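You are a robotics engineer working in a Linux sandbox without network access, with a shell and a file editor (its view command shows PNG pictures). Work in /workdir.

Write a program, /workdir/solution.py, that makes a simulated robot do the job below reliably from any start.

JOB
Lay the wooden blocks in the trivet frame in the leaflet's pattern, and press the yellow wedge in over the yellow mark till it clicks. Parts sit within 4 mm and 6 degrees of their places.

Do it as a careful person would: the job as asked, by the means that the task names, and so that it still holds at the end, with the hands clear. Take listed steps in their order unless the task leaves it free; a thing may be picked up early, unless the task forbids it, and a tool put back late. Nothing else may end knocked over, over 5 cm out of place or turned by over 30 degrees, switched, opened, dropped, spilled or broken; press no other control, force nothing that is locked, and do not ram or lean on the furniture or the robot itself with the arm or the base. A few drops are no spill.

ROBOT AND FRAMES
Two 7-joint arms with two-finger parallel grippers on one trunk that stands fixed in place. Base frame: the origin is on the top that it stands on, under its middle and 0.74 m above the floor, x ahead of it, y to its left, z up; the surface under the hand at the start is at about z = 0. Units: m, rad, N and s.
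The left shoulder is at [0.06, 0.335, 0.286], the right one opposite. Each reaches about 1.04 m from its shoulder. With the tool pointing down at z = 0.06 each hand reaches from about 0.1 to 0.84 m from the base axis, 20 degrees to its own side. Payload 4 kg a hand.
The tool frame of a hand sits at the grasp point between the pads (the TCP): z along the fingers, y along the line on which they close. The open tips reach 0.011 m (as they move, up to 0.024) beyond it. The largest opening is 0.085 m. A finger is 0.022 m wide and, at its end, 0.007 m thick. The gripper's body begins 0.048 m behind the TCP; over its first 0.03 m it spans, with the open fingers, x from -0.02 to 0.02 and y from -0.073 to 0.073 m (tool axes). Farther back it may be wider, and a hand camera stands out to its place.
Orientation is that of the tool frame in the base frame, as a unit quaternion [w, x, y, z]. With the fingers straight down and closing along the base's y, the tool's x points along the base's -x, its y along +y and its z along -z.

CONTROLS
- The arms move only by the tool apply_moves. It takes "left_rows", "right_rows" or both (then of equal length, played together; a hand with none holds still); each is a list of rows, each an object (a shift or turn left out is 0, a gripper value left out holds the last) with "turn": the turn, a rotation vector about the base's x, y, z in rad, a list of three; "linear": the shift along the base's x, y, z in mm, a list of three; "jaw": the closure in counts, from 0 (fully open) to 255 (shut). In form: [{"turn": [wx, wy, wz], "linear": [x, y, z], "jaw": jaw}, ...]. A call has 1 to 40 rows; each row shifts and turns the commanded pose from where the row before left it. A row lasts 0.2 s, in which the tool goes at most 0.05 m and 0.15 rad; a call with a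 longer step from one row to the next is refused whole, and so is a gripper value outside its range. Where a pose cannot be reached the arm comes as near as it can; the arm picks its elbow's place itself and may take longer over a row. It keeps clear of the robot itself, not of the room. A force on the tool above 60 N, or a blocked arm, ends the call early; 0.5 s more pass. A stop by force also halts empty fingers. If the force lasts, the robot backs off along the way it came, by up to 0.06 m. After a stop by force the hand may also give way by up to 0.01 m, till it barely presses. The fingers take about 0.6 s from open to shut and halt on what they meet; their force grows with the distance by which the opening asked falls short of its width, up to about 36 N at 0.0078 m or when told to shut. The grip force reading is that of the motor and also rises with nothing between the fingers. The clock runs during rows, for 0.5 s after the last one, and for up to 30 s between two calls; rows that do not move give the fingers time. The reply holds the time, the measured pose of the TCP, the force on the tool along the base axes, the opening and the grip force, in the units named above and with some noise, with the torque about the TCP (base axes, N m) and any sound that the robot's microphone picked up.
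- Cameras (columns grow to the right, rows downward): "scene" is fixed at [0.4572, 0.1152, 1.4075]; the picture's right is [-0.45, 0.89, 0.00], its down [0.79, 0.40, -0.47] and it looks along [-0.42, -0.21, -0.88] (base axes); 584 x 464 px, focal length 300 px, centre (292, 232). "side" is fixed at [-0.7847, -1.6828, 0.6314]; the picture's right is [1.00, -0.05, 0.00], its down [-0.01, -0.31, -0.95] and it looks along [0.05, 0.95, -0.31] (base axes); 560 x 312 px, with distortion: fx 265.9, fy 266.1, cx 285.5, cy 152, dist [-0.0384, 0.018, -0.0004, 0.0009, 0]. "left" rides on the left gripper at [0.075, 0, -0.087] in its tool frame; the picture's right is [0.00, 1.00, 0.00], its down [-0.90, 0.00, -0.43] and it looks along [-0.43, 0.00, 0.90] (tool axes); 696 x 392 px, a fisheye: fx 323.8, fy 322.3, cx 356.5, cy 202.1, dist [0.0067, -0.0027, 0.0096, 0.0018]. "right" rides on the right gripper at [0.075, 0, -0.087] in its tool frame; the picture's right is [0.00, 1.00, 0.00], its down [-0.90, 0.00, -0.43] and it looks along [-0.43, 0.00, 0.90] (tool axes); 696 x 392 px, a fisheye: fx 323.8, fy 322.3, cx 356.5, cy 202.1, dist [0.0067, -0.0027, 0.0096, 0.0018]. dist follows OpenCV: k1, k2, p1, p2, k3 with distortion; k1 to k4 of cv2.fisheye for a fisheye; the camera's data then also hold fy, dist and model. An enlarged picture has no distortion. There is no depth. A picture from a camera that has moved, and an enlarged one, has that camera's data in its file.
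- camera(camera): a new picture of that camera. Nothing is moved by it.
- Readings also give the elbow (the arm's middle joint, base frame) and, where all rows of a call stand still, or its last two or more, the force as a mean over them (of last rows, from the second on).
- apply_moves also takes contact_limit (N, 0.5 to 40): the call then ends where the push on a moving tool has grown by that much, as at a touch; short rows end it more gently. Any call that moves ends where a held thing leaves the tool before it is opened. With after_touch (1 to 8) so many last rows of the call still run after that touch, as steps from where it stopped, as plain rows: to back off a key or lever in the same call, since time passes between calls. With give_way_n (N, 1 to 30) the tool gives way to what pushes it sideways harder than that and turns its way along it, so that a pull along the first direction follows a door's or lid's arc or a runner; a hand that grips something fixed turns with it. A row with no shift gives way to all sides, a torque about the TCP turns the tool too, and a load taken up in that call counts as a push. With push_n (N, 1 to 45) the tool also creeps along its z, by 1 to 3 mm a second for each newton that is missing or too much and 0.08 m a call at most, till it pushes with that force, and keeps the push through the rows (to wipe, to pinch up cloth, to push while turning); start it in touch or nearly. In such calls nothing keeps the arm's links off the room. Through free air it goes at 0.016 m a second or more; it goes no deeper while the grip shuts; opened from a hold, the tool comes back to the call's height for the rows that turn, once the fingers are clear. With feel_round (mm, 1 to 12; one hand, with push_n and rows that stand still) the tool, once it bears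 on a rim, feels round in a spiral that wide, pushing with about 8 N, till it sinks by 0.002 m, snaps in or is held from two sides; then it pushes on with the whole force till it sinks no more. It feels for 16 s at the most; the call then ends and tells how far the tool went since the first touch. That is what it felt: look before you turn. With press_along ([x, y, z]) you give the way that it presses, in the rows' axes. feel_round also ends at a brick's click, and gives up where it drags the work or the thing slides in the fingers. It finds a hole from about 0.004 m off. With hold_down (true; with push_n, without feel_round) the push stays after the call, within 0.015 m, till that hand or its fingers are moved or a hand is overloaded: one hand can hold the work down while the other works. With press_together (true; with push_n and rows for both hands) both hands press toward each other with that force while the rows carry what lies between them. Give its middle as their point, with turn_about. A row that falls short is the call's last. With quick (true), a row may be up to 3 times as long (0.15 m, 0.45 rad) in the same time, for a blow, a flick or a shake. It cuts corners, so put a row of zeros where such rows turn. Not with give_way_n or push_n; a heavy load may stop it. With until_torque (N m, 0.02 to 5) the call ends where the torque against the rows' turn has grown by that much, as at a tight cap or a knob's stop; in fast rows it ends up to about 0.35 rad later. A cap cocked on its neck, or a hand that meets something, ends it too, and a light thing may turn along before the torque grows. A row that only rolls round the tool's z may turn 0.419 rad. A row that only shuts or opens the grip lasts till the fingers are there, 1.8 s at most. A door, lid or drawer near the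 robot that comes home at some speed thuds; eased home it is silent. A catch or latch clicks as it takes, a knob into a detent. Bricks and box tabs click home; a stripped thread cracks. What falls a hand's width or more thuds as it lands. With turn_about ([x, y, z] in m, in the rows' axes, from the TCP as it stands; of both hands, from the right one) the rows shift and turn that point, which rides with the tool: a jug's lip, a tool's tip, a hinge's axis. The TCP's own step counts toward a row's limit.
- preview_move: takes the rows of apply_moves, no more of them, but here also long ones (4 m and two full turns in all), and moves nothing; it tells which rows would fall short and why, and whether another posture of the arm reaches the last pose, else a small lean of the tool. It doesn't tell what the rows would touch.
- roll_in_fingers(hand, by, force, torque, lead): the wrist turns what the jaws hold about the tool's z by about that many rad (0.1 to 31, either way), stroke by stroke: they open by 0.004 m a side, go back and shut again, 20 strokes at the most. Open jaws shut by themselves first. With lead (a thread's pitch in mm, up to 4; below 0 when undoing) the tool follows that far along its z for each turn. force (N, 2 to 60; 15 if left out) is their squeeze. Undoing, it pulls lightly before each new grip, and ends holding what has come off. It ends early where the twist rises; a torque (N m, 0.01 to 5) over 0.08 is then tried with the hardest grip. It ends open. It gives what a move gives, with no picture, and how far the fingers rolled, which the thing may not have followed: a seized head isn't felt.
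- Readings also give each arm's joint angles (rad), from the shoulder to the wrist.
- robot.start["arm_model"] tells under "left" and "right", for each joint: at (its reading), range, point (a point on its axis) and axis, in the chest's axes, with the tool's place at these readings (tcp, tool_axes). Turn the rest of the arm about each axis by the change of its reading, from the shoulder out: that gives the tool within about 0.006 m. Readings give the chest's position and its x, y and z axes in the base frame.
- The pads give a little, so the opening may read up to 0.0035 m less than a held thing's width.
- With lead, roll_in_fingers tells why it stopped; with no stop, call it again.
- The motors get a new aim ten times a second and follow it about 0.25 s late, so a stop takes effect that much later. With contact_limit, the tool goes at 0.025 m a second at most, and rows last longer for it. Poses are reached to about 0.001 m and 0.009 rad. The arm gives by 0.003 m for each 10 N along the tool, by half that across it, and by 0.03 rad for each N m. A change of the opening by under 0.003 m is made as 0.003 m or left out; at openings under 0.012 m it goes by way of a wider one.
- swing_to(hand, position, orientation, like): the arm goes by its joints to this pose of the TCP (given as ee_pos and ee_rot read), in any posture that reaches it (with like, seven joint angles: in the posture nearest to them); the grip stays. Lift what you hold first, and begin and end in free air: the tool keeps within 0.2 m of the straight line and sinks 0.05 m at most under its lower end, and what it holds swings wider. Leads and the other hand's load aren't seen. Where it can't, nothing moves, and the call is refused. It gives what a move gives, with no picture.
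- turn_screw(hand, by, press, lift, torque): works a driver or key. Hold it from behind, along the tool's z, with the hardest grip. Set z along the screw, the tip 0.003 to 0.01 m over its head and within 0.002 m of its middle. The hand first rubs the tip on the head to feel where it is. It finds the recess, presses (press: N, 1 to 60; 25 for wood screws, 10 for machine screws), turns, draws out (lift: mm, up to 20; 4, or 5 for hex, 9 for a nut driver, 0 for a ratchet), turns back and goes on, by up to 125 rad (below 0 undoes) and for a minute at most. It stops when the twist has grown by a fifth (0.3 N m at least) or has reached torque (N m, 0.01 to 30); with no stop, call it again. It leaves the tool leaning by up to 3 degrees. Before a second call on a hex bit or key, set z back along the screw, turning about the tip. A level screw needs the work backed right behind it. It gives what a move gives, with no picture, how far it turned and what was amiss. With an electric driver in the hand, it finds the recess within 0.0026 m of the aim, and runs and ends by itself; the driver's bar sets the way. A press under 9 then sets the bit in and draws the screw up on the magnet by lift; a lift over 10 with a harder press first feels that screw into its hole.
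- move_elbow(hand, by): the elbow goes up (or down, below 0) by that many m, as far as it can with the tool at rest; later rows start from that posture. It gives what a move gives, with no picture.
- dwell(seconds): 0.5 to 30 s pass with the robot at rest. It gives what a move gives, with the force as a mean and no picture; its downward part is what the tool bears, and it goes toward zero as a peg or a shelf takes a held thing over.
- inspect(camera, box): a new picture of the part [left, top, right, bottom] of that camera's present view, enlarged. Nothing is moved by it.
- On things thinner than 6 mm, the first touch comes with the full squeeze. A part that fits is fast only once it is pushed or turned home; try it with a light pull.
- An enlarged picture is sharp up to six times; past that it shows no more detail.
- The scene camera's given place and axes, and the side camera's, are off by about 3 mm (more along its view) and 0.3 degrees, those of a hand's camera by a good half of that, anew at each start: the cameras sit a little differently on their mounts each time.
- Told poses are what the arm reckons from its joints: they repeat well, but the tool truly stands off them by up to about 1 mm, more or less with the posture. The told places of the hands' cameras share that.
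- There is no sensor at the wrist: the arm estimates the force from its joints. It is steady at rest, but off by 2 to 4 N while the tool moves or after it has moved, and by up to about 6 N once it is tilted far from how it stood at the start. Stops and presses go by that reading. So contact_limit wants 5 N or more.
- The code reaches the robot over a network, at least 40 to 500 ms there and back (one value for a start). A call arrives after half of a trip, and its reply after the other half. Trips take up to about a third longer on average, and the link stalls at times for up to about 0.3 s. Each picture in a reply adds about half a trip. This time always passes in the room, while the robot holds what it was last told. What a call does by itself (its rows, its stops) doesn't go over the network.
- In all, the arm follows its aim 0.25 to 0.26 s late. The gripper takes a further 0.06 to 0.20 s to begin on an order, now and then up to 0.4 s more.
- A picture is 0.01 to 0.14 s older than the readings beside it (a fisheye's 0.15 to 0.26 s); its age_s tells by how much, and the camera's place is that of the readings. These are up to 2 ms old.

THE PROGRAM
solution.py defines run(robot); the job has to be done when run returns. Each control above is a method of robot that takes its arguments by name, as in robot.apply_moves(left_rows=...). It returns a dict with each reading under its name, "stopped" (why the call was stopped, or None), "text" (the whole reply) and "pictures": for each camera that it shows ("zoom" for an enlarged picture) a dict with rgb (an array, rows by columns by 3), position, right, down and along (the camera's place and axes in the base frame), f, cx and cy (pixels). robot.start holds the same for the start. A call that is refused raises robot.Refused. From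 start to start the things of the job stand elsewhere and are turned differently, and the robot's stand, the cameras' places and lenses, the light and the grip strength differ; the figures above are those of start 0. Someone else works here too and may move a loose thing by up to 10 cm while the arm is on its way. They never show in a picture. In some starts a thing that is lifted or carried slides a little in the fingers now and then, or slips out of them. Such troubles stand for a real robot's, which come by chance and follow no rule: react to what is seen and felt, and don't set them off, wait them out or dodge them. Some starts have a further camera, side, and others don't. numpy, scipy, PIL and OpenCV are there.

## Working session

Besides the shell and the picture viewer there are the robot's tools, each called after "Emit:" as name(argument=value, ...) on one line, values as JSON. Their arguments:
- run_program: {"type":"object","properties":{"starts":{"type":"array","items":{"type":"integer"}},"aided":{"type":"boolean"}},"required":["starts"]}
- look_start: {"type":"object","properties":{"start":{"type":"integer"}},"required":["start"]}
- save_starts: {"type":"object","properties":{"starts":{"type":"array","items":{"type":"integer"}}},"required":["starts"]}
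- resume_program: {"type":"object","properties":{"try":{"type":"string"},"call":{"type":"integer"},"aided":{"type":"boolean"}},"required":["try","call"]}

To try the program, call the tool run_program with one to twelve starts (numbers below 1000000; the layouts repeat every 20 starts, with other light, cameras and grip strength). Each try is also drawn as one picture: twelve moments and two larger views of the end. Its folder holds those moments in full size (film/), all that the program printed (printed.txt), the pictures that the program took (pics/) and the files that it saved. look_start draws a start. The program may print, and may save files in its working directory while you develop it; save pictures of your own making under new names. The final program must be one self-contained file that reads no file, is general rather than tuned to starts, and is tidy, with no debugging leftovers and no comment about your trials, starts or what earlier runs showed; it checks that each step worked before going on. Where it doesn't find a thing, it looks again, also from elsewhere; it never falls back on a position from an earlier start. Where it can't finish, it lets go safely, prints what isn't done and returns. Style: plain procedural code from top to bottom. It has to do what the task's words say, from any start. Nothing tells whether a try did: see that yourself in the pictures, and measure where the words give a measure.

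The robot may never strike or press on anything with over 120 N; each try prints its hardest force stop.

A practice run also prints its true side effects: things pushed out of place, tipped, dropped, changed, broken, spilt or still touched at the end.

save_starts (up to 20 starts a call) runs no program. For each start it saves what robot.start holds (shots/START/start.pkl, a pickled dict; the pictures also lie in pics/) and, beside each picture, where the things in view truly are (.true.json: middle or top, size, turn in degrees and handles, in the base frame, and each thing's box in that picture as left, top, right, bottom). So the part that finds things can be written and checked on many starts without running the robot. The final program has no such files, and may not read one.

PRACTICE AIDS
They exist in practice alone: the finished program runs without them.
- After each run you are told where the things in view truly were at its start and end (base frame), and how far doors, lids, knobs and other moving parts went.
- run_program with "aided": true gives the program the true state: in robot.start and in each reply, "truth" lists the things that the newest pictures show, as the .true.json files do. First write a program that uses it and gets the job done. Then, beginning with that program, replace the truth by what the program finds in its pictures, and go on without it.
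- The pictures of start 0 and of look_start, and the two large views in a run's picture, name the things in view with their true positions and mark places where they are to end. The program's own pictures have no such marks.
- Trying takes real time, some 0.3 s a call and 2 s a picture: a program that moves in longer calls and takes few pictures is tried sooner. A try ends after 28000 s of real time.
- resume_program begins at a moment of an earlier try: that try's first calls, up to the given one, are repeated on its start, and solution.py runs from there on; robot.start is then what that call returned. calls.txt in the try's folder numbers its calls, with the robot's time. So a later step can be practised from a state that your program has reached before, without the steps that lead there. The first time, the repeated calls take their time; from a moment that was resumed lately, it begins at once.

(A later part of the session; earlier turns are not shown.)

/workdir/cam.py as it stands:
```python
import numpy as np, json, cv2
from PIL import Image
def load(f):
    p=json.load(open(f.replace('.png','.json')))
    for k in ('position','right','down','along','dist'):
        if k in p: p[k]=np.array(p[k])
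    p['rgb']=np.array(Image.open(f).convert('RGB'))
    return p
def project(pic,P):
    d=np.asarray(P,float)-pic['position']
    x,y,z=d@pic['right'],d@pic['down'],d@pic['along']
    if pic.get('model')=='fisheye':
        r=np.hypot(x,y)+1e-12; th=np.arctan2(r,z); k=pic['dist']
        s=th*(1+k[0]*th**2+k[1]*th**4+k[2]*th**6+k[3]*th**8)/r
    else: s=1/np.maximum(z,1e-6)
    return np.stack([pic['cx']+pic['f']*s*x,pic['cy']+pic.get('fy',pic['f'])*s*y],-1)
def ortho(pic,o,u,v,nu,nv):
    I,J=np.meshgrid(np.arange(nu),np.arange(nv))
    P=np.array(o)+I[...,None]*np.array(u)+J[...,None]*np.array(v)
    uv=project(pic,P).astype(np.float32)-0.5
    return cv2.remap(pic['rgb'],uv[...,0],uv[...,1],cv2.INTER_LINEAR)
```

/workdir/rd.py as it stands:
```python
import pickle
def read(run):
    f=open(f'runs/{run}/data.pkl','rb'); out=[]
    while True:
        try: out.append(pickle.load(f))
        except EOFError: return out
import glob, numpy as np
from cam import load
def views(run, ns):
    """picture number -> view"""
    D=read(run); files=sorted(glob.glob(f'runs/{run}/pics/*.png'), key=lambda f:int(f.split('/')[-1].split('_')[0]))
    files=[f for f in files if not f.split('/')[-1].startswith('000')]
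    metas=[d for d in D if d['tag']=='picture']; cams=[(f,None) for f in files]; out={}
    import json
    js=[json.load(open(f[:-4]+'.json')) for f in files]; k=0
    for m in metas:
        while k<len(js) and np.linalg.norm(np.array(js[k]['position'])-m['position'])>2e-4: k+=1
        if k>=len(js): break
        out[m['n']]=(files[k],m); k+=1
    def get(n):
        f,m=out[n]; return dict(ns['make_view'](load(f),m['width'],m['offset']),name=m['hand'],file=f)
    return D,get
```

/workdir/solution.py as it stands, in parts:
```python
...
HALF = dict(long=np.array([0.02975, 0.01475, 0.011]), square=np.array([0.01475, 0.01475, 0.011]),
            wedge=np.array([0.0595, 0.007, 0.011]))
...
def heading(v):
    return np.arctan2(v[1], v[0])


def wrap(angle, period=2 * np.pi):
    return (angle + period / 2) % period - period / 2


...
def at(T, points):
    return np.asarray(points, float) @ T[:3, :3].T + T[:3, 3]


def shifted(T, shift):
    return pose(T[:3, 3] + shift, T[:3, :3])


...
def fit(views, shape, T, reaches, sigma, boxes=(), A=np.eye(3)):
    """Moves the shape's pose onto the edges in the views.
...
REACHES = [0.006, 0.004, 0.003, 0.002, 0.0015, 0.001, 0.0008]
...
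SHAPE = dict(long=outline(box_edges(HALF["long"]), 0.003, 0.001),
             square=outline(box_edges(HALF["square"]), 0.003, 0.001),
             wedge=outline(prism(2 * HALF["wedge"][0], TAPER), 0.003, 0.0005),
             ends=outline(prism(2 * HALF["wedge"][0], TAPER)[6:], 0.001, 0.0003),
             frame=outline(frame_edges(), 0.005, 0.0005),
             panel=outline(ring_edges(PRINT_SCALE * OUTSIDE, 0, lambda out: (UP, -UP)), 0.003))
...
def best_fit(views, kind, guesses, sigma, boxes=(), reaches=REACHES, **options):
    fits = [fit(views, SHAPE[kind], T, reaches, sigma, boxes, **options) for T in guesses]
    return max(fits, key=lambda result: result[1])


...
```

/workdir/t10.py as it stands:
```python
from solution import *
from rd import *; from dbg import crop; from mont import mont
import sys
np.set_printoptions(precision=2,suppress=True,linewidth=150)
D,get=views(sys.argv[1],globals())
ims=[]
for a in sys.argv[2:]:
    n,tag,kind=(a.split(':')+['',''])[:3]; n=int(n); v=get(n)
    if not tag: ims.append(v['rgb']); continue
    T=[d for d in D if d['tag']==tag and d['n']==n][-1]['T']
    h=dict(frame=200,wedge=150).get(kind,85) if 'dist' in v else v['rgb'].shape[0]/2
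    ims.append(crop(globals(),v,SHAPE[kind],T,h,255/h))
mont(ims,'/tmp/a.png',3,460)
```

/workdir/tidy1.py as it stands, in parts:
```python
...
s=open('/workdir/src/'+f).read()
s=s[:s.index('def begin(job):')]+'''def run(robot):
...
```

```bash
cd /workdir; p(){ echo "== $1"; awk -v a=$2 -v b=$3 '$1>=a && $1<=b' runs/025_start$1/log.txt | cut -c1-170; }; p 110 236 265; p 110 352 400; p 117 106 142; p 117 255 283; p 117 365 400; p 114 128 165; p 114 705 730; p 114 818 850; p 130 305 380; p 132 150 225; p 132 890 975
```

```text
== 110
239 p32 down 8.71 True [-0.9 -1.4 0.3]
246 p32 push True [-0.5 1.3 0.4] 0
249 p33 frame 0.878 [-0.300 -0.197 -0.197] [-0.018 -0.008 0.125]
249 p33 slot 0.488 [0.810 0.377 -0.797] [0.000 -1.000] 0
249 p33 state 3 248.90
249 p33 plan right square maple 0.983 0 [-0.000 0.000 -1.000]
254 p35 examine square maple right [0.163 0.135 0.011] [0.000 0.000 1.000] 0.873 [2.7 0.3 -0.9]
254 p35 colour [0.129 0.330 0.155] [0.9 5.8 5.3]
260 p35 grip 0 [0.982 0.618 0.497]
260 p35 lost right 0
263 p35 FAILED step
== 110
352 p53 survey 18 12 [0.283 -0.031 0.020]
352 p53 state 3 352.40
352 p53 plan right square maple 4.86 1 [-0.343 0.335 -0.878]
389 p55 examine square maple right [0.154 -0.376 0.010] [-0.000 0.000 1.000] 0.868 [0.240 -0.766 -0.228]
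389 p55 colour [0.104 0.260 0.236] [1.6 5.2 4.8]
395 p55 grip 0.0299 [0.524 0.107 0.469]
== 117
106 p21 survey 18 15 [0.234 0.020 0.019]
106 p21 state 0 105.70
106 p21 plan right long walnut 0.577 0 [0.000 -0.000 -1.000]
127 p23 examine long walnut right [0.427 -0.181 0.021] [0.000 -0.000 1.000] 0.735 [0.159 0.041 0.773]
127 p23 colour [0.3 0.1 -1.2] [6.5 3.4 0.4]
134 p23 grip 0.0597 [0.367 0.491 -0.495]
140 p24 slid 0.0135 [-0.9 0.0 2.4] 0.212
140 p24 held 0.485 [0.190 0.016 0.573] [-0.014 0.619 0.024]
140 p24 FAILED step
== 117
258 p41 down 10.6 True [0.1 -0.0 -1.1]
264 p41 push True [0.1 -0.5 -1.0] 0
267 p42 frame 0.821 [0.117 -0.138 0.026] [-0.017 0.041 -0.005]
267 p42 slot 0.675 [0.175 0.363 0.087] [0.000 0.000] 0
267 p42 state 2 267.30
267 p42 plan right long cherry 0.0652 0 [0.000 -0.000 -1.000]
272 p44 examine long cherry right [0.249 -0.170 0.021] [0.000 0.000 1.000] 0.79 [0.8 0.4 -1.4]
272 p44 colour [0.826 0.353 -0.805] [9.9 0.5 8.1]
278 p44 grip 0 [-0.260 0.146 -0.516]
278 p44 lost right 0
281 p44 FAILED step
== 117
365 p62 survey 18 13 [0.234 0.020 0.019]
365 p62 state 2 365.00
365 p62 plan right long cherry 0.214 0 [-0.000 -0.000 -1.000]
386 p64 examine long cherry right [0.319 -0.216 0.020] [-0.000 0.000 1.000] 0.79 [0.2 0.3 -1.0]
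386 p64 colour [0.838 0.355 -0.872] [10.1 0.5 8.2]
391 p64 grip 0.0597 [-0.4 -1.1 -0.8]
396 p65 slid 0.00625 [0.596 -0.411 -0.549] 0.0512
396 p65 held 0.809 [0.319 -0.363 -0.198] [0.022 0.119 0.002]
396 p65 frame 0.771 [0.779 0.511 0.648] [0.029 0.061 0.059]
400 p65 down 10.6 True [1.7 -0.6 -0.6]
== 114
128 p20 survey 17 15 [0.285 -0.080 0.018]
128 p20 state 0 128.40
128 p20 plan right long walnut 0.57 0 [-0.000 0.000 -1.000]
164 p22 examine long walnut right [0.425 -0.236 0.019] [-0.000 -0.000 1.000] 0.466 [-0.7 -1.6 -2.7]
164 p22 FAILED step
== 114
716 p86 examine square cherry left [0.290 0.247 0.022] [0.000 0.000 1.000] 0.847 [-0.159 0.877 -0.585]
716 p86 colour [0.9 0.4 -1.2] [11.3 0.9 8.7]
723 p86 grip 0.0301 [-0.0 -0.7 1.5]
728 p86 reply left stopped in row 7 (left hand): the held thing left the tool; the commanded pose is now the  []
728 p86 FAILED step
728 p86 lost left 0
== 114
818 p103 survey 17 5 [0.284 -0.080 0.018]
818 p103 state 10 817.70
818 p103 plan left square cherry 0.191 0 [-0.000 0.000 -1.000]
== 130
314 p44 examine square cherry left [0.299 0.161 0.022] [-0.000 0.000 1.000] 0.838 [-0.072 -0.753 0.335]
314 p44 colour [0.837 0.389 -0.893] [10.1 0.5 8.4]
320 p44 grip 0.0297 [-0.015 -0.500 -0.039]
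323 p44 reply left stopped in row 4 (left hand): the held thing left the tool; the commanded pose is now the  []
323 p44 FAILED step
323 p44 lost left 0
349 p52 survey 8 8 [0.283 -0.028 0.019]
349 p52 state 7 349.10
349 p52 plan left square cherry 0.152 0 [-0.000 0.000 -1.000]
368 p54 examine square cherry left [0.294 0.146 0.022] [0.000 -0.000 1.000] 0.827 [-0.049 -0.388 -0.549]
368 p54 colour [0.866 0.432 -0.880] [10.5 0.3 9.1]
374 p54 grip 0.0297 [-0.3 -0.8 1.1]
379 p55 slid -0.00864 [0.2 0.2 2.9] -1.05
379 p55 held 0.759 [1.5 0.0 0.1] [0.0 -1.0 0.0]
379 p55 frame 0.812 [0.850 -0.579 0.298] [-0.034 0.023 0.143]
== 132
151 p19 examine long maple right [0.351 -0.111 0.021] [-0.000 0.000 1.000] 0.909 [1.5 -0.5 -0.5]
151 p19 colour [0.160 0.338 0.097] [0.7 5.8 5.1]
159 p19 grip 0.0597 [0.072 0.226 0.343]
163 p19 reply right stopped in row 3 (right hand): the held thing left the tool; the commanded pose is now the []
163 p19 FAILED step
163 p19 lost right 0
195 p27 survey 8 14 [0.266 0.067 0.019]
195 p27 state 1 195.30
195 p27 plan right long maple 0.223 0 [0.000 -0.000 -1.000]
214 p29 examine long maple right [0.347 -0.091 0.021] [-0.000 -0.000 1.000] 0.902 [1.7 -0.3 -0.1]
214 p29 colour [0.157 0.344 0.171] [0.5 6.0 5.4]
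221 p29 grip 0.06 [-0.862 -0.907 0.820]
== 132
900 p102 examine long walnut right [0.184 -0.260 0.018] [0.252 -0.068 0.965] 0.82 [0.192 0.711 -0.417]
900 p102 colour [0.149 0.038 -0.611] [4.0 2.6 1.2]
908 p102 grip 0.0296 [0.110 -0.215 0.438]
912 p102 reply right stopped in row 4 (right hand): the held thing left the tool; the commanded pose is now the []
912 p102 lost right 0
912 p102 FAILED step
945 p110 survey 8 2 [0.266 0.067 0.019]
945 p110 state 13 944.70
945 p110 plan left long walnut 3.96 0 [0.000 -0.000 -1.000]
969 p112 examine long walnut left [0.214 -0.235 0.021] [-0.000 -0.000 1.000] 0.841 [0.8 0.5 -1.3]
969 p112 colour [0.126 0.024 -0.499] [3.8 2.6 1.4]
```

```bash
cd /workdir; python t10.py 025_start117 24:held:long; cp /tmp/a.png /tmp/b.png; python t10.py 025_start114 21:examine:long 22:examine:long; awk '$1>=160 && $1<=320' runs/025_start114/log.txt | cut -c1-170;  awk '$1>=140 && $1<=250' runs/025_start117/log.txt | cut -c1-170
```

```text
164 p22 examine long walnut right [0.425 -0.236 0.019] [-0.000 -0.000 1.000] 0.466 [-0.7 -1.6 -2.7]
164 p22 FAILED step
229 p30 noroute left [0.410 0.330 0.440] [0.370 0.500 0.200]
260 p39 survey 17 15 [0.285 -0.080 0.018]
260 p39 state 0 259.80
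260 p39 plan right long walnut 0.202 0 [0.000 -0.000 -1.000]
297 p41 examine long walnut right [0.434 -0.438 0.020] [0.000 -0.000 1.000] 0.858 [-0.987 -0.062 0.171]
297 p41 colour [0.3 0.2 -1.1] [5.4 3.7 0.7]
304 p41 grip 0.06 [-1.1 -0.3 0.2]
311 p42 slid 0.204 [0.4 0.2 3.1] -0.708
311 p42 held 0.822 [0.4 0.2 3.1] [-0.014 -0.708 -0.008]
311 p42 frame 0.795 [-1.3 -0.7 -0.3] [0.031 -0.107 0.102]
315 p42 down 6.38 True [-0.1 -1.0 0.3]
140 p24 slid 0.0135 [-0.9 0.0 2.4] 0.212
140 p24 held 0.485 [0.190 0.016 0.573] [-0.014 0.619 0.024]
140 p24 FAILED step
144 p25 slid 0.0158 [-0.1 -0.0 1.3] -0.767
144 p25 held 0.906 [0.107 -0.051 0.975] [0.003 -0.784 0.002]
148 p25 reply right stopped in row 5 (right hand): the force on the tool changed by as much as was asked; the  []
149 p25 aside [0.361 -0.140 0.020]
180 p33 survey 8 15 [0.234 0.020 0.020]
180 p33 state 0 179.80
180 p33 plan right long walnut 0.0861 0 [0.000 -0.000 -1.000]
197 p35 examine long walnut right [0.360 -0.140 0.020] [-0.000 -0.000 1.000] 0.856 [0.7 -0.6 -1.3]
197 p35 colour [0.174 0.101 -0.824] [4.3 3.0 0.9]
203 p35 grip 0.06 [-0.451 -0.632 0.110]
209 p36 slid 0.0139 [-0.566 -0.110 0.994] -0.842
209 p36 held 0.822 [-0.196 -0.052 0.545] [0.074 -0.785 -0.133]
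209 p36 frame 0.716 [0.199 -0.372 -0.671] [0.053 -0.101 0.319]
213 p36 down 9.14 True [0.3 -1.1 -0.9]
219 p36 push True [0.162 -0.826 -0.851] 0
222 p37 frame 0.745 [0.143 -0.266 0.061] [0.023 -0.081 -0.100]
222 p37 slot 0.584 [0.3 0.2 -1.2] [-0.0 -2.5] -1
233 p37 push True [-0.161 0.491 -0.909] 0
238 p38 frame 0.795 [0.194 0.748 -0.129] [-0.017 0.093 -0.142]
238 p38 slot 0.534 [0.3 0.2 -1.2] [0.000 0.500] 0
238 p38 state 1 238.40
238 p38 plan right long maple 0.0629 0 [0.000 -0.000 -1.000]
244 p40 examine long maple right [0.423 -0.006 0.022] [-0.000 -0.000 1.000] 0.846 [-1.8 2.2 0.6]
244 p40 colour [0.151 0.341 0.151] [0.6 5.9 5.3]
250 p40 grip 0.0597 [0.275 0.273 -0.987]Traceback (most recent call last):
  File "/workdir/t10.py", line 10, in <module>
    T=[d for d in D if d['tag']==tag and d['n']==n][-1]['T']
      ~~~~~~~~~~~~~~~~~~~~~~~~~~~~~~~~~~~~~~~~~~~~~^^^^
IndexError: list index out of range
```

View /tmp/b.png

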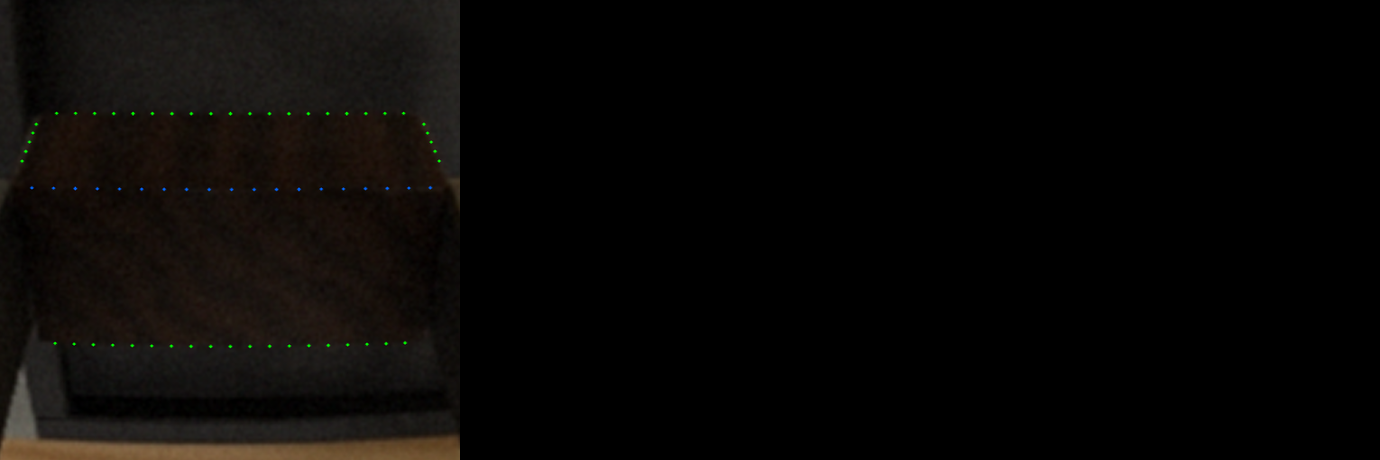

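View /tmp/a.png

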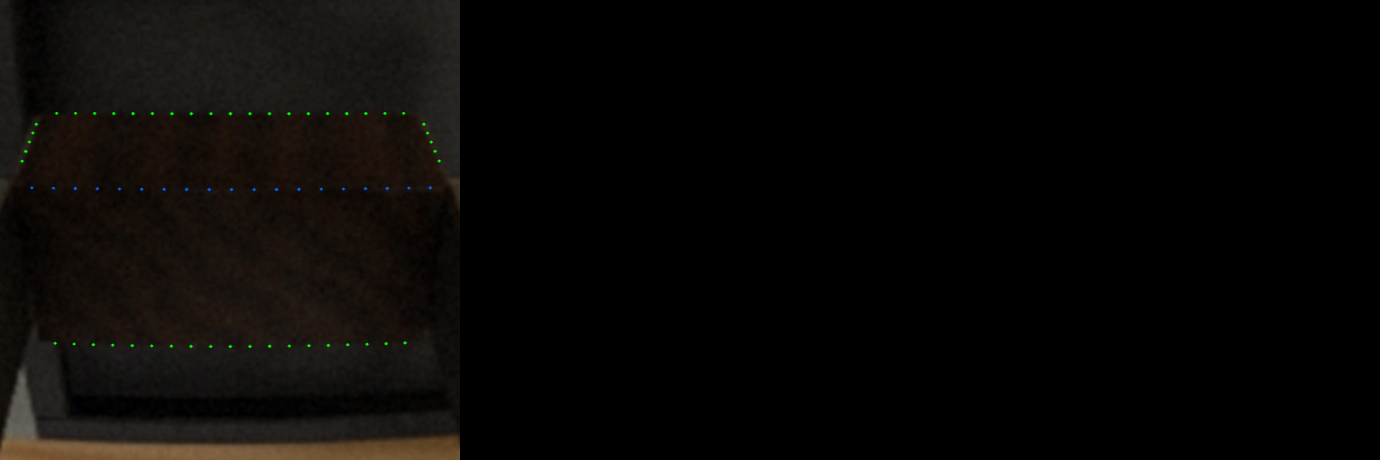

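```bash
cd /workdir; cat > q1.py <<'EOF'
import glob, re, numpy as np
H=[];F=[];E=[];S=[]
for f in sorted(glob.glob('runs/02[0-5]_start*/log.txt')):
    wood=None
    for l in open(f):
        w=l.split()
        if len(w)<4: continue
        if w[2]=='plan': wood=w[4]+' '+w[5]
        if w[2]=='held': H.append((float(w[3]),wood,f[5:-8],w[1],' '.join(w[4:])))
        if w[2]=='frame': F.append((float(w[3]),wood,f[5:-8],w[1],' '.join(w[4:])))
        if w[2]=='examine':
            m=re.search(r'\] \[.*?\] (\S+) (\[.*)',l); E.append((float(m.group(1)),w[3]+' '+w[4],f[5:-8],w[1],m.group(2)))
        if w[2]=='slot': S.append((float(w[3]),wood,f[5:-8],w[1],' '.join(w[4:])))
for n,A,k in (('held',H,14),('frame',F,14),('examine',E,30),('slot',S,10)):
    print(n,len(A),np.percentile([a[0] for a in A],[1,5,25,50]).round(2))
    for a in sorted(A,key=lambda a:a[0])[:k]: print('  ',*a)
EOF
python q1.py; python t10.py 025_start114 22:examine:long
```

```text
held 687 [0.59 0.71 0.8  0.85]
   0.443 square maple 025_start107 p50 [-0.018 -0.041 0.045] [-0.006 -0.117 -0.009]
   0.485 long walnut 025_start117 p24 [0.190 0.016 0.573] [-0.014 0.619 0.024]
   0.521 long walnut 020_start48 p34 [-0.400 -0.274 0.266] [-0.001 0.015 0.013]
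   0.531 long walnut 024_start83 p24 [-0.853 0.022 -0.006] [-0.067 0.007 0.060]
   0.539 long walnut 020_start54 p14 [-0.147 0.070 0.228] [-0.044 0.397 0.060]
   0.547 long cherry 020_start65 p82 [0.406 -0.049 0.037] [0.074 0.513 -0.080]
   0.566 long walnut 020_start65 p13 [-0.127 0.017 0.357] [0.030 -0.162 -0.015]
   0.59 long walnut 025_start117 p83 [0.720 -0.346 0.139] [0.010 -0.229 -0.002]
   0.604 long walnut 020_start54 p79 [0.210 0.073 0.356] [0.014 0.378 0.001]
   0.604 long walnut 024_start99 p45 [0.005 -0.252 0.012] [-0.056 0.100 0.122]
   0.607 long walnut 020_start55 p24 [0.343 -0.295 -0.165] [0.0 -2.1 -0.0]
   0.615 long walnut 020_start65 p32 [0.166 -0.195 0.273] [0.012 0.506 0.032]
   0.636 long walnut 020_start65 p119 [2.0 -0.1 -0.2] [-0.042 -0.145 0.065]
   0.648 long walnut 020_start48 p57 [1.5 -0.0 3.2] [-0.022 0.066 0.009]
frame 1454 [0.67 0.73 0.79 0.84]
   0.448 wedge yellow 024_start85 p82 [1.9 0.8 0.1] [0.0 -0.0 1.7]
   0.586 wedge yellow 025_start104 p91 [1.7 -0.6 -0.0] [-0.023 0.014 0.734]
   0.587 wedge yellow 025_start127 p93 [2.0 0.7 -0.0] [-0.003 -0.022 -0.350]
   0.602 long cherry 020_start48 p137 [-0.7 -2.1 0.0] [-0.1 0.0 -1.2]
   0.609 long walnut 020_start60 p14 [1.0 2.4 -0.4] [0.119 -0.175 -0.075]
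   0.631 long walnut 021_start73 p117 [-2.2 -2.3 -0.0] [0.007 -0.040 0.078]
   0.632 square maple 024_start80 p41 [0.6 1.1 0.1] [0.175 -0.018 0.201]
   0.641 long cherry 025_start132 p87 [1.7 0.1 0.4] [-0.1 0.0 -1.1]
   0.644 square maple 024_start89 p54 [0.038 0.306 0.103] [0.020 -0.047 0.857]
   0.646 wedge yellow 024_start80 p101 [-2.7 1.3 0.2] [0.069 0.012 0.005]
   0.653 long walnut 021_start73 p26 [-1.4 0.4 -0.1] [0.003 -0.017 -0.557]
   0.653 square cherry 024_start93 p85 [-0.831 0.485 0.136] [0.026 -0.026 0.146]
   0.661 long cherry 024_start88 p86 [-0.8 1.7 0.5] [-0.150 -0.072 -0.873]
   0.665 long walnut 021_start73 p78 [-1.6 -2.5 0.2] [0.039 -0.072 0.068]
examine 791 [0.47 0.71 0.81 0.84]
   0.0278 long walnut 024_start95 p53 [22.3 3.0 2.1]
   0.0327 long walnut 024_start89 p13 [1.4 2.5 -8.9]
   0.125 long walnut 024_start83 p70 [-2.1 -3.9 -8.7]
   0.294 long walnut 020_start60 p288 [-1.1 -10.2 -0.8]
   0.422 long walnut 020_start60 p328 [2.7 1.3 -2.0]
   0.432 square maple 024_start93 p52 [-0.2 -0.7 1.4]
   0.446 long maple 020_start73 p17 [-0.027 0.714 0.731]
   0.457 square maple 020_start79 p49 [0.903 -0.434 0.091]
   0.466 long walnut 025_start114 p22 [-0.7 -1.6 -2.7]
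   0.468 long maple 024_start88 p71 [0.9 0.5 2.2]
   0.485 long walnut 020_start60 p410 [1.8 25.3 34.6]
   0.486 long cherry 020_start76 p51 [0.793 0.881 0.335]
   0.498 long walnut 020_start60 p390 [-1.7 -2.5 -13.6]
   0.515 long walnut 020_start60 p188 [-1.0 5.7 -14.8]
   0.523 long walnut 023_start63 p40 [8.7 0.5 -8.9]
   0.535 long walnut 020_start60 p308 [-4.6 -1.1 -11.3]
   0.547 long walnut 020_start60 p228 [5.6 -1.0 -5.4]
   0.552 long walnut 020_start60 p268 [-4.0 -5.1 -17.0]
   0.564 long walnut 020_start48 p191 [0.7 0.1 9.9]
   0.569 long walnut 023_start63 p20 [8.3 1.7 -8.3]
   0.572 long walnut 020_start60 p208 [-1.2 3.5 0.4]
   0.572 long walnut 020_start60 p248 [-4.3 -5.0 -17.1]
   0.577 long walnut 020_start60 p370 [-1.8 -2.6 -12.7]
   0.579 long walnut 020_start48 p171 [-0.594 -0.291 0.603]
   0.58 long walnut 020_start48 p382 [0.9 -0.3 -2.0]
   0.599 long walnut 020_start60 p348 [1.4 5.5 1.2]
   0.614 long walnut 020_start48 p349 [-1.5 -0.3 5.2]
   0.638 long maple 020_start65 p186 [-0.1 -1.2 -1.0]
   0.64 long walnut 020_start48 p316 [0.9 -1.1 -3.4]
   0.643 long walnut 021_start73 p21 [-2.3 -0.2 0.5]
slot 922 [0.2  0.3  0.52 0.58]
   0.2 long walnut 020_start63 p163 [0.1 0.0 -1.7]
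   0.2 long walnut 020_start63 p172 [0.1 -0.0 -1.6]
   0.2 long walnut 020_start63 p181 [0.1 -0.0 -1.5]
   0.2 long walnut 020_start63 p190 [0.1 -0.0 -1.6]
   0.2 long walnut 020_start63 p209 [0.1 0.0 -1.6]
   0.2 long walnut 020_start63 p218 [0.1 -0.0 -1.6]
   0.2 long walnut 020_start63 p237 [0.1 0.0 -1.5]
   0.2 long walnut 020_start63 p246 [0.1 0.0 -1.6]
   0.2 long walnut 020_start63 p255 [0.1 0.0 -1.5]
   0.2 long walnut 020_start63 p264 [0.1 0.0 -1.5]
```

View /tmp/a.png

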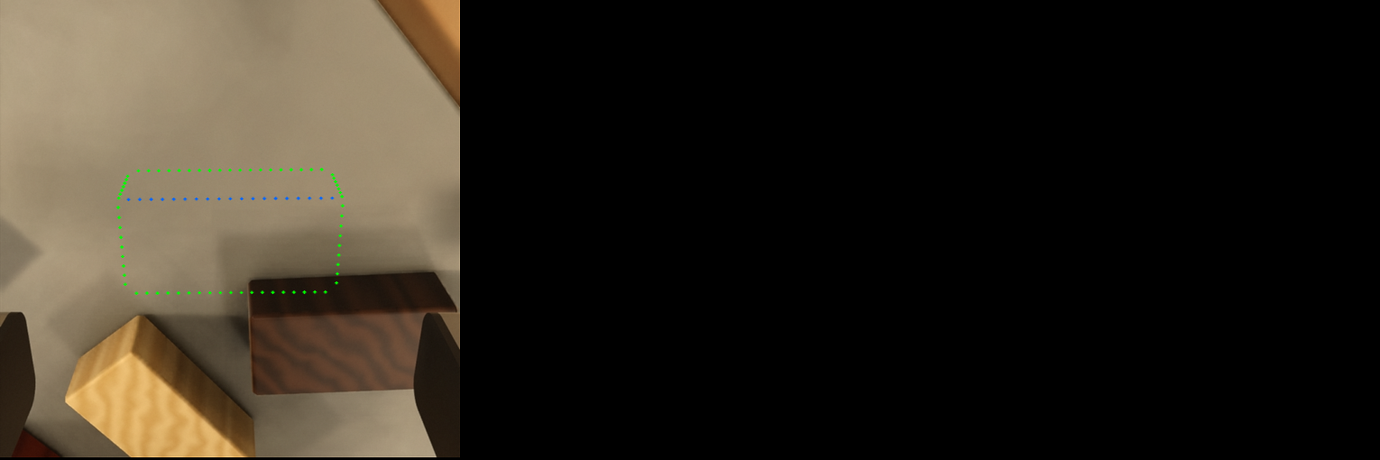

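```bash
cd /workdir; cat rd.py; cat t10.py; cat lib_truth.py | head -30
```

```text
import pickle
def read(run):
    f=open(f'runs/{run}/data.pkl','rb'); out=[]
    while True:
        try: out.append(pickle.load(f))
        except EOFError: return out
import glob, numpy as np
from cam import load
def views(run, ns):
    """picture number -> view"""
    D=read(run); files=sorted(glob.glob(f'runs/{run}/pics/*.png'), key=lambda f:int(f.split('/')[-1].split('_')[0]))
    files=[f for f in files if not f.split('/')[-1].startswith('000')]
    metas=[d for d in D if d['tag']=='picture']; cams=[(f,None) for f in files]; out={}
    import json
    js=[json.load(open(f[:-4]+'.json')) for f in files]; k=0
    for m in metas:
        while k<len(js) and np.linalg.norm(np.array(js[k]['position'])-m['position'])>2e-4: k+=1
        if k>=len(js): break
        out[m['n']]=(files[k],m); k+=1
    def get(n):
        f,m=out[n]; return dict(ns['make_view'](load(f),m['width'],m['offset']),name=m['hand'],file=f)
    return D,get
from solution import *
from rd import *; from dbg import crop; from mont import mont
import sys
np.set_printoptions(precision=2,suppress=True,linewidth=150)
D,get=views(sys.argv[1],globals())
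ims=[]
for a in sys.argv[2:]:
    n,tag,kind=(a.split(':')+['',''])[:3]; n=int(n); v=get(n)
    if not tag: ims.append(v['rgb']); continue
    T=[d for d in D if d['tag']==tag and d['n']==n][-1]['T']
    h=dict(frame=200,wedge=150).get(kind,85) if 'dist' in v else v['rgb'].shape[0]/2
    ims.append(crop(globals(),v,SHAPE[kind],T,h,255/h))
mont(ims,'/tmp/a.png',3,460)
import json,glob
def truth(s):
    out={}
    for f in glob.glob(f'/workdir/shots/{s}/pics/*.true.json'):
        for t in json.load(open(f))['things']:
            out[(t['name'],tuple(t['centre']))]=t
    return list(out.values())
```

```bash
cd /workdir; cat > t40.py <<'EOF'
from solution import *
from rd import *
import sys, time
np.set_printoptions(precision=2,suppress=True,linewidth=150)
cases=[('024_start85',82),('025_start104',91),('025_start127',93),('020_start48',137),('020_start60',14),('021_start73',117),('024_start80',41),('025_start132',87),('024_start89',54),('024_start80',101),('025_start107',98),('025_start107',79)]
for run,n in cases:
    D,get=views(run,globals()); v=get(n)
    i=[k for k,d in enumerate(D) if d['tag']=='frame' and d['n']==n][0]
    prior=[d.get('frame',d.get('T')) for d in D[:i] if d['tag'] in('frame','survey')][-1]
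    nxt=[d['T'] for d in D[i+1:] if d['tag']=='frame'][:3]
    slots=[d for d in D if d['tag']=='survey'][0]['slots']; filled=[d for d in D if d['tag']=='picture' and d['n']==n][0]['filled']
    held=[d['T'] for d in D if d['tag']=='held' and d['n']==n]
    slot=slots[filled]
    boxes=[(held[0],HALF[slot['kind']]+0.001)] if held else [(prior@slot['T'],HALF[slot['kind']]+0.002)]
    boxes+=[(prior@s['T'],HALF[s['kind']]) for s in slots[:filled]]
    sg=[0.005,0.005,0.0005,0.003,0.003,0.1]
    def show(tag,r): print('  ',tag,'%.2f'%r[1],(r[0]-prior)[:3,3]*1000,'%.2f'%np.degrees(heading(r[0][:3,0])))
    print(run,n,slot['kind'],bool(held),'prior z %.1f'%(prior[2,3]*1000),'yaw %.2f'%np.degrees(heading(prior[:3,0])),'next',[((T-prior)[:3,3]*1000, round(np.degrees(heading(T[:3,0])),2)) for T in nxt[:2]])
    t=time.time()
    show('one  ',best_fit([v],'frame',[prior],sg,boxes))
    show('xy   ',best_fit([v],'frame',[shifted(prior,s) for s in 0.0025*np.r_[np.zeros((1,3)),np.eye(3)[:2],-np.eye(3)[:2]]],sg,boxes))
    show('xyz  ',best_fit([v],'frame',[shifted(prior,s) for s in 0.0025*np.r_[np.zeros((1,3)),np.eye(3),-np.eye(3)]],sg,boxes))
    show('z1   ',best_fit([v],'frame',[prior],[0.005,0.005,0.0015,0.003,0.003,0.1],boxes))
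    show('yaw  ',best_fit([v],'frame',[prior],[0.005,0.005,0.0005,0.003,0.003,0.005],boxes))
    print('   %.1fs'%(time.time()-t))
EOF
python t40.py
```

```text
024_start85 82 wedge True prior z 20.5 yaw -90.03 next [(array([ 3.44,  1.05, -3.09]), np.float64(-89.79)), (array([ 3.51,  1.24, -2.94]), np.float64(-89.82))]
   one   0.45 [1.87 0.81 0.09] -88.32
   xy    0.80 [3.72 1.53 0.1 ] -89.85
   xyz   0.80 [3.72 1.53 0.1 ] -89.85
   z1    0.45 [1.92 0.79 0.3 ] -88.36
   yaw   0.47 [ 0.94  1.6  -0.  ] -90.09
   0.4s
025_start104 91 wedge True prior z 19.6 yaw -89.90 next [(array([2.13, 0.52, 0.  ]), np.float64(-90.15)), (array([0.44, 0.54, 0.22]), np.float64(-90.14))]
   one   0.59 [ 1.71 -0.56 -0.05] -89.16
   xy    0.76 [1.86 0.33 0.06] -90.13
   xyz   0.76 [1.86 0.33 0.06] -90.13
   z1    0.67 [ 1.92 -0.29 -0.65] -89.59
   yaw   0.76 [1.87 0.3  0.07] -90.10
   0.5s
025_start127 93 wedge True prior z 19.3 yaw -89.80 next [(array([ 1.97,  0.47, -0.06]), np.float64(-89.85))]
   one   0.59 [ 2.    0.74 -0.02] -90.15
   xy    0.72 [-9.32 -0.95  0.01] -89.59
   xyz   0.72 [-9.32 -0.95  0.01] -89.59
   z1    0.57 [ 2.04 -0.26  0.61] -90.02
   yaw   0.59 [ 1.99  0.85 -0.04] -90.06
   0.4s
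020_start48 137 long True prior z 19.4 yaw -69.63 next [(array([-0.09,  0.17, -0.51]), np.float64(-69.61)), (array([-0.22, -0.07, -1.1 ]), np.float64(-69.6))]
   one   0.60 [-0.67 -2.11  0.04] -70.87
   xy    0.67 [ 1.23 -1.19  0.03] -69.44
   xyz   0.67 [ 1.23 -1.19  0.03] -69.44
   z1    0.60 [-0.62 -1.96  0.23] -70.88
   yaw   0.87 [-2.72 -2.55  0.21] -69.52
   0.4s
020_start60 14 long True prior z 18.5 yaw -7.00 next [(array([ 0.08, -7.04, -1.12]), np.float64(-7.05)), (array([-0.3 , -7.02, -0.8 ]), np.float64(-6.93))]
   one   0.61 [ 1.03  2.44 -0.41] -7.08
   xy    0.71 [-0.12 -7.   -0.55] -7.02
   xyz   0.71 [-0.12 -7.   -0.55] -7.02
   z1    0.61 [ 1.04  2.39 -0.51] -7.07
   yaw   0.61 [ 1.03  2.44 -0.41] -7.07
   0.4s
021_start73 117 long False prior z 17.3 yaw -132.49 next [(array([-3.09, -1.71, -0.92]), np.float64(-132.37)), (array([-3.23, -1.8 , -1.55]), np.float64(-132.4))]
   one   0.63 [-2.15 -2.32 -0.  ] -132.41
   xy    0.86 [-3.93 -0.24  1.23] -132.56
   xyz   0.91 [-3.29 -0.23  2.36] -132.42
   z1    0.70 [-3.5  -1.97 -1.94] -132.44
   yaw   0.64 [-2.15 -2.35 -0.05] -132.40
   0.4s
024_start80 41 square False prior z 17.5 yaw -6.61 next [(array([-0.03, -0.39,  0.02]), np.float64(-7.07)), (array([ 0.08, -0.31,  0.06]), np.float64(-6.99))]
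   one   0.63 [0.56 1.07 0.08] -6.41
   xy    0.63 [0.56 1.07 0.08] -6.41
   xyz   0.63 [0.56 1.07 0.08] -6.41
   z1    0.63 [0.55 1.08 0.13] -6.42
   yaw   0.63 [0.51 1.18 0.13] -6.55
   0.4s
025_start132 87 long True prior z 18.8 yaw -64.34 next [(array([-0.01, -0.12,  0.88]), np.float64(-64.26)), (array([ 0.11, -0.06,  1.12]), np.float64(-64.26))]
   one   0.64 [1.68 0.13 0.42] -65.49
   xy    0.88 [ 0.   -0.56  1.04] -64.35
   xyz   0.88 [ 0.   -0.56  1.04] -64.35
   z1    0.88 [ 0.07 -0.51  1.16] -64.34
   yaw   0.88 [-0.01 -0.56  1.04] -64.34
   0.4s
024_start89 54 square True prior z 18.3 yaw 178.01 next [(array([-0.17, -0.82,  0.08]), np.float64(178.16)), (array([-0.03, -0.35,  0.03]), np.float64(178.5))]
   one   0.64 [0.04 0.31 0.1 ] 178.86
   xy    0.64 [0.05 0.31 0.1 ] 178.86
   xyz   0.64 [0.05 0.31 0.1 ] 178.86
   z1    0.64 [0.04 0.3  0.18] 178.86
   yaw   0.64 [-0.18 -0.29  0.05] 178.24
   0.4s
024_start80 101 wedge True prior z 17.9 yaw -6.90 next [(array([-2.7 ,  1.47,  0.33]), np.float64(-6.92)), (array([-2.91,  1.67,  0.35]), np.float64(-6.86))]
   one   0.65 [-2.72  1.33  0.24] -6.90
   xy    0.65 [-2.72  1.33  0.24] -6.90
   xyz   0.65 [-2.72  1.33  0.24] -6.90
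   z1    0.65 [-2.73  1.39  0.62] -6.89
   yaw   0.65 [-2.72  1.33  0.24] -6.90
   0.5s
025_start107 98 long True prior z 17.5 yaw -90.17 next [(array([-1.74,  1.07,  1.55]), np.float64(-90.11)), (array([-1.55,  1.18,  1.83]), np.float64(-90.07))]
   one   0.70 [ 1.34  1.15 -0.01] -89.56
   xy    0.79 [-2.26  1.17  0.22] -89.87
   xyz   0.87 [-1.11  1.71  2.15] -89.73
   z1    0.74 [ 0.24  0.72 -1.72] -89.55
   yaw   0.68 [ 0.41  1.09 -0.14] -89.93
   0.4s
025_start107 79 long True prior z 20.4 yaw -90.05 next [(array([-1.31,  0.27, -1.63]), np.float64(-90.19)), (array([-1.07, -0.54, -2.92]), np.float64(-90.17))]
   one   0.79 [ 1.24  0.09 -0.32] -90.71
   xy    0.92 [-0.31  0.11 -0.19] -89.94
   xyz   0.92 [-0.31  0.11 -0.19] -89.94
   z1    0.77 [ 1.08 -0.14 -0.75] -90.76
   yaw   0.92 [-0.31  0.09 -0.2 ] -89.96
   0.4s
```

```bash
cd /workdir; cat > t41.py <<'EOF'
from solution import *
from rd import *
import sys, time, glob, os, pickle
from multiprocessing import Pool
cv2.setNumThreads(1)
def one(run):
    D,get=views(run,globals()); out=[]
    slots=[d for d in D if d['tag']=='survey'][0]['slots']
    for i,d in enumerate(D):
        if d['tag']!='frame': continue
        n=d['n']
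        try: v=get(n)
        except KeyError: continue
        pd=[e for e in D[:i] if e['tag'] in('frame','survey')][-1]; prior=pd.get('frame',pd.get('T'))
        filled=[e for e in D if e['tag']=='picture' and e['n']==n][0]['filled']
        held=[e['T'] for e in D if e['tag']=='held' and e['n']==n]
        slot=slots[filled]
        boxes=[(held[0],HALF[slot['kind']]+0.001)] if held else [(prior@slot['T'],HALF[slot['kind']]+0.002)]
        boxes+=[(prior@s['T'],HALF[s['kind']]) for s in slots[:filled]]
        R={}
        for yn,ys in (('l',0.1),('t',0.005)):
            for rn,re in (('w',REACHES),('n',REACHES[2:])):
                for k,s in enumerate(0.0025*np.r_[np.zeros((1,3)),np.eye(3)[:2],-np.eye(3)[:2]]):
                    R[yn,rn,k]=fit([v],SHAPE['frame'],shifted(prior,prior[:3,:3]@s),re,[0.005,0.005,0.0005,0.003,0.003,ys],boxes)
        out.append(dict(run=run,n=n,hand=v['name'],prior=prior,src=pd['tag'],slot=slot,held=bool(held),R=R,T=d['T']))
    return out
if __name__=='__main__':
    runs=[r[5:] for r in sorted(glob.glob('runs/02[045]_start*')) if os.path.exists(r+'/data.pkl') and os.path.isdir(r+'/pics')]
    print(len(runs))
    with Pool(2) as p: A=p.map(one,runs,1)
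    pickle.dump(A,open('/tmp/t41.pkl','wb'))
EOF
time OMP_NUM_THREADS=1 OPENBLAS_NUM_THREADS=1 python t41.py
```

```text
36
real	4m24.111s
user	8m39.690s
sys	0m0.855s
```

```bash
cd /workdir; cat > t42.py <<'EOF'
from solution import *
import pickle
np.set_printoptions(precision=2,suppress=True,linewidth=150)
A=pickle.load(open('/tmp/t41.pkl','rb'))
def pick_(c,keys,pen):
    return max((c['R'][k] for k in keys),key=lambda r:r[1]-pen*1000*norm((r[0]-c['prior'])[:2,3]))
V={'cur':([('l','w',0)],0),'tight':([('t','w',0)],0),'tight narrow':([('t','n',0)],0),'narrow':([('l','n',0)],0),
 'xy':([('l','w',k) for k in range(5)],0),'xy p.01':([('l','w',k) for k in range(5)],0.01),'xy p.02':([('l','w',k) for k in range(5)],0.02),
 't xy':([('t','w',k) for k in range(5)],0),'t xy p.02':([('t','w',k) for k in range(5)],0.02),
 'n xy':([('l','n',k) for k in range(5)],0),'tn xy':([('t','n',k) for k in range(5)],0),
 'w0+n xy':([('l','w',0)]+[('l','n',k) for k in range(5)],0),'w0+tn xy':([('l','w',0)]+[('t','n',k) for k in range(5)],0),
 'all p.01':([(a,b,k) for a in 'lt' for b in 'wn' for k in range(5)],0.01)}
allk=V['all p.01'][0]
for run in A:
    best=[pick_(c,allk,0.01)[0] for c in run]
    for i,c in enumerate(run):
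        near=sorted([j for j in range(len(run)) if run[j]['hand']==c['hand']],key=lambda j:abs(j-i))[:7]
        c['ref']=np.median([at(best[j],c['slot']['T'][:3,3]) for j in near],0)
        y0=heading(best[i][:3,0]); c['yaw']=y0+np.median([wrap(heading(best[j][:3,0])-y0) for j in near])
C=[c for r in A for c in r]; print(len(C))
for name,(keys,pen) in V.items():
    r=[pick_(c,keys,pen) for c in C]
    e=np.array([norm((at(T,c['slot']['T'][:3,3])-c['ref'])[:2])*1000 for (T,q),c in zip(r,C)])
    y=np.array([abs(np.degrees(wrap(heading(T[:3,0])-c['yaw']))) for (T,q),c in zip(r,C)])
    q=np.array([x[1] for x in r])
    print('%-13s'%name,'err',np.percentile(e,[50,90,99]),'>1.5:',(e>1.5).sum(),'>2.5:',(e>2.5).sum(),'>5:',(e>5).sum(),'yaw>0.6:',(y>0.6).sum(),'q<.5',(q<.5).sum(),'q<.65',(q<.65).sum(),[(C[i]['run'],C[i]['n'],round(float(e[i]),1)) for i in np.argsort(-e)[:3]])
EOF
python t42.py
```

```text
1398
cur           err [0.23 0.83 1.95] >1.5: 48 >2.5: 5 >5: 1 yaw>0.6: 12 q<.5 1 q<.65 9 [('020_start60', 14, 9.7), ('024_start88', 14, 3.2), ('025_start107', 79, 2.9)]
tight         err [0.22 0.79 1.9 ] >1.5: 39 >2.5: 3 >5: 1 yaw>0.6: 2 q<.5 1 q<.65 8 [('020_start60', 14, 9.7), ('024_start85', 82, 3.0), ('024_start88', 14, 3.0)]
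tight narrow  err [0.22 0.89 2.75] >1.5: 57 >2.5: 17 >5: 1 yaw>0.6: 3 q<.5 11 q<.65 27 [('020_start60', 14, 9.7), ('024_start80', 85, 4.6), ('020_start48', 137, 4.0)]
narrow        err [0.23 0.89 2.74] >1.5: 57 >2.5: 17 >5: 1 yaw>0.6: 4 q<.5 10 q<.65 24 [('020_start60', 14, 9.7), ('024_start80', 85, 4.7), ('020_start48', 137, 4.0)]
xy            err [0.22 0.8  1.87] >1.5: 38 >2.5: 4 >5: 2 yaw>0.6: 3 q<.5 0 q<.65 3 [('025_start127', 93, 11.0), ('025_start127', 62, 8.9), ('020_start48', 137, 4.0)]
xy p.01       err [0.22 0.79 1.86] >1.5: 37 >2.5: 3 >5: 1 yaw>0.6: 3 q<.5 0 q<.65 3 [('025_start127', 93, 11.0), ('020_start48', 137, 4.0), ('024_start88', 14, 3.2)]
xy p.02       err [0.22 0.79 1.85] >1.5: 36 >2.5: 2 >5: 0 yaw>0.6: 3 q<.5 0 q<.65 4 [('020_start48', 137, 4.0), ('024_start88', 14, 3.2), ('020_start46', 154, 2.1)]
t xy          err [0.22 0.78 1.86] >1.5: 35 >2.5: 3 >5: 2 yaw>0.6: 0 q<.5 0 q<.65 4 [('025_start127', 93, 11.0), ('025_start127', 62, 8.9), ('024_start88', 14, 3.0)]
t xy p.02     err [0.22 0.78 1.82] >1.5: 33 >2.5: 1 >5: 0 yaw>0.6: 0 q<.5 0 q<.65 5 [('024_start88', 14, 3.0), ('024_start93', 47, 2.1), ('020_start46', 154, 2.1)]
n xy          err [0.22 0.78 1.84] >1.5: 31 >2.5: 2 >5: 1 yaw>0.6: 0 q<.5 0 q<.65 4 [('020_start60', 14, 9.7), ('024_start88', 14, 3.2), ('025_start110', 112, 2.1)]
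tn xy         err [0.22 0.77 1.82] >1.5: 32 >2.5: 2 >5: 1 yaw>0.6: 0 q<.5 0 q<.65 4 [('020_start60', 14, 9.7), ('024_start88', 14, 3.0), ('025_start110', 112, 2.1)]
w0+n xy       err [0.22 0.77 1.83] >1.5: 30 >2.5: 2 >5: 1 yaw>0.6: 1 q<.5 0 q<.65 4 [('020_start60', 14, 9.7), ('024_start88', 14, 3.2), ('024_start93', 47, 2.1)]
w0+tn xy      err [0.22 0.77 1.8 ] >1.5: 31 >2.5: 2 >5: 1 yaw>0.6: 1 q<.5 0 q<.65 4 [('020_start60', 14, 9.7), ('024_start88', 14, 3.2), ('024_start93', 47, 2.1)]
all p.01      err [0.22 0.77 1.78] >1.5: 29 >2.5: 2 >5: 1 yaw>0.6: 1 q<.5 0 q<.65 2 [('025_start127', 93, 11.0), ('024_start88', 14, 3.2), ('024_start93', 47, 2.1)]
```

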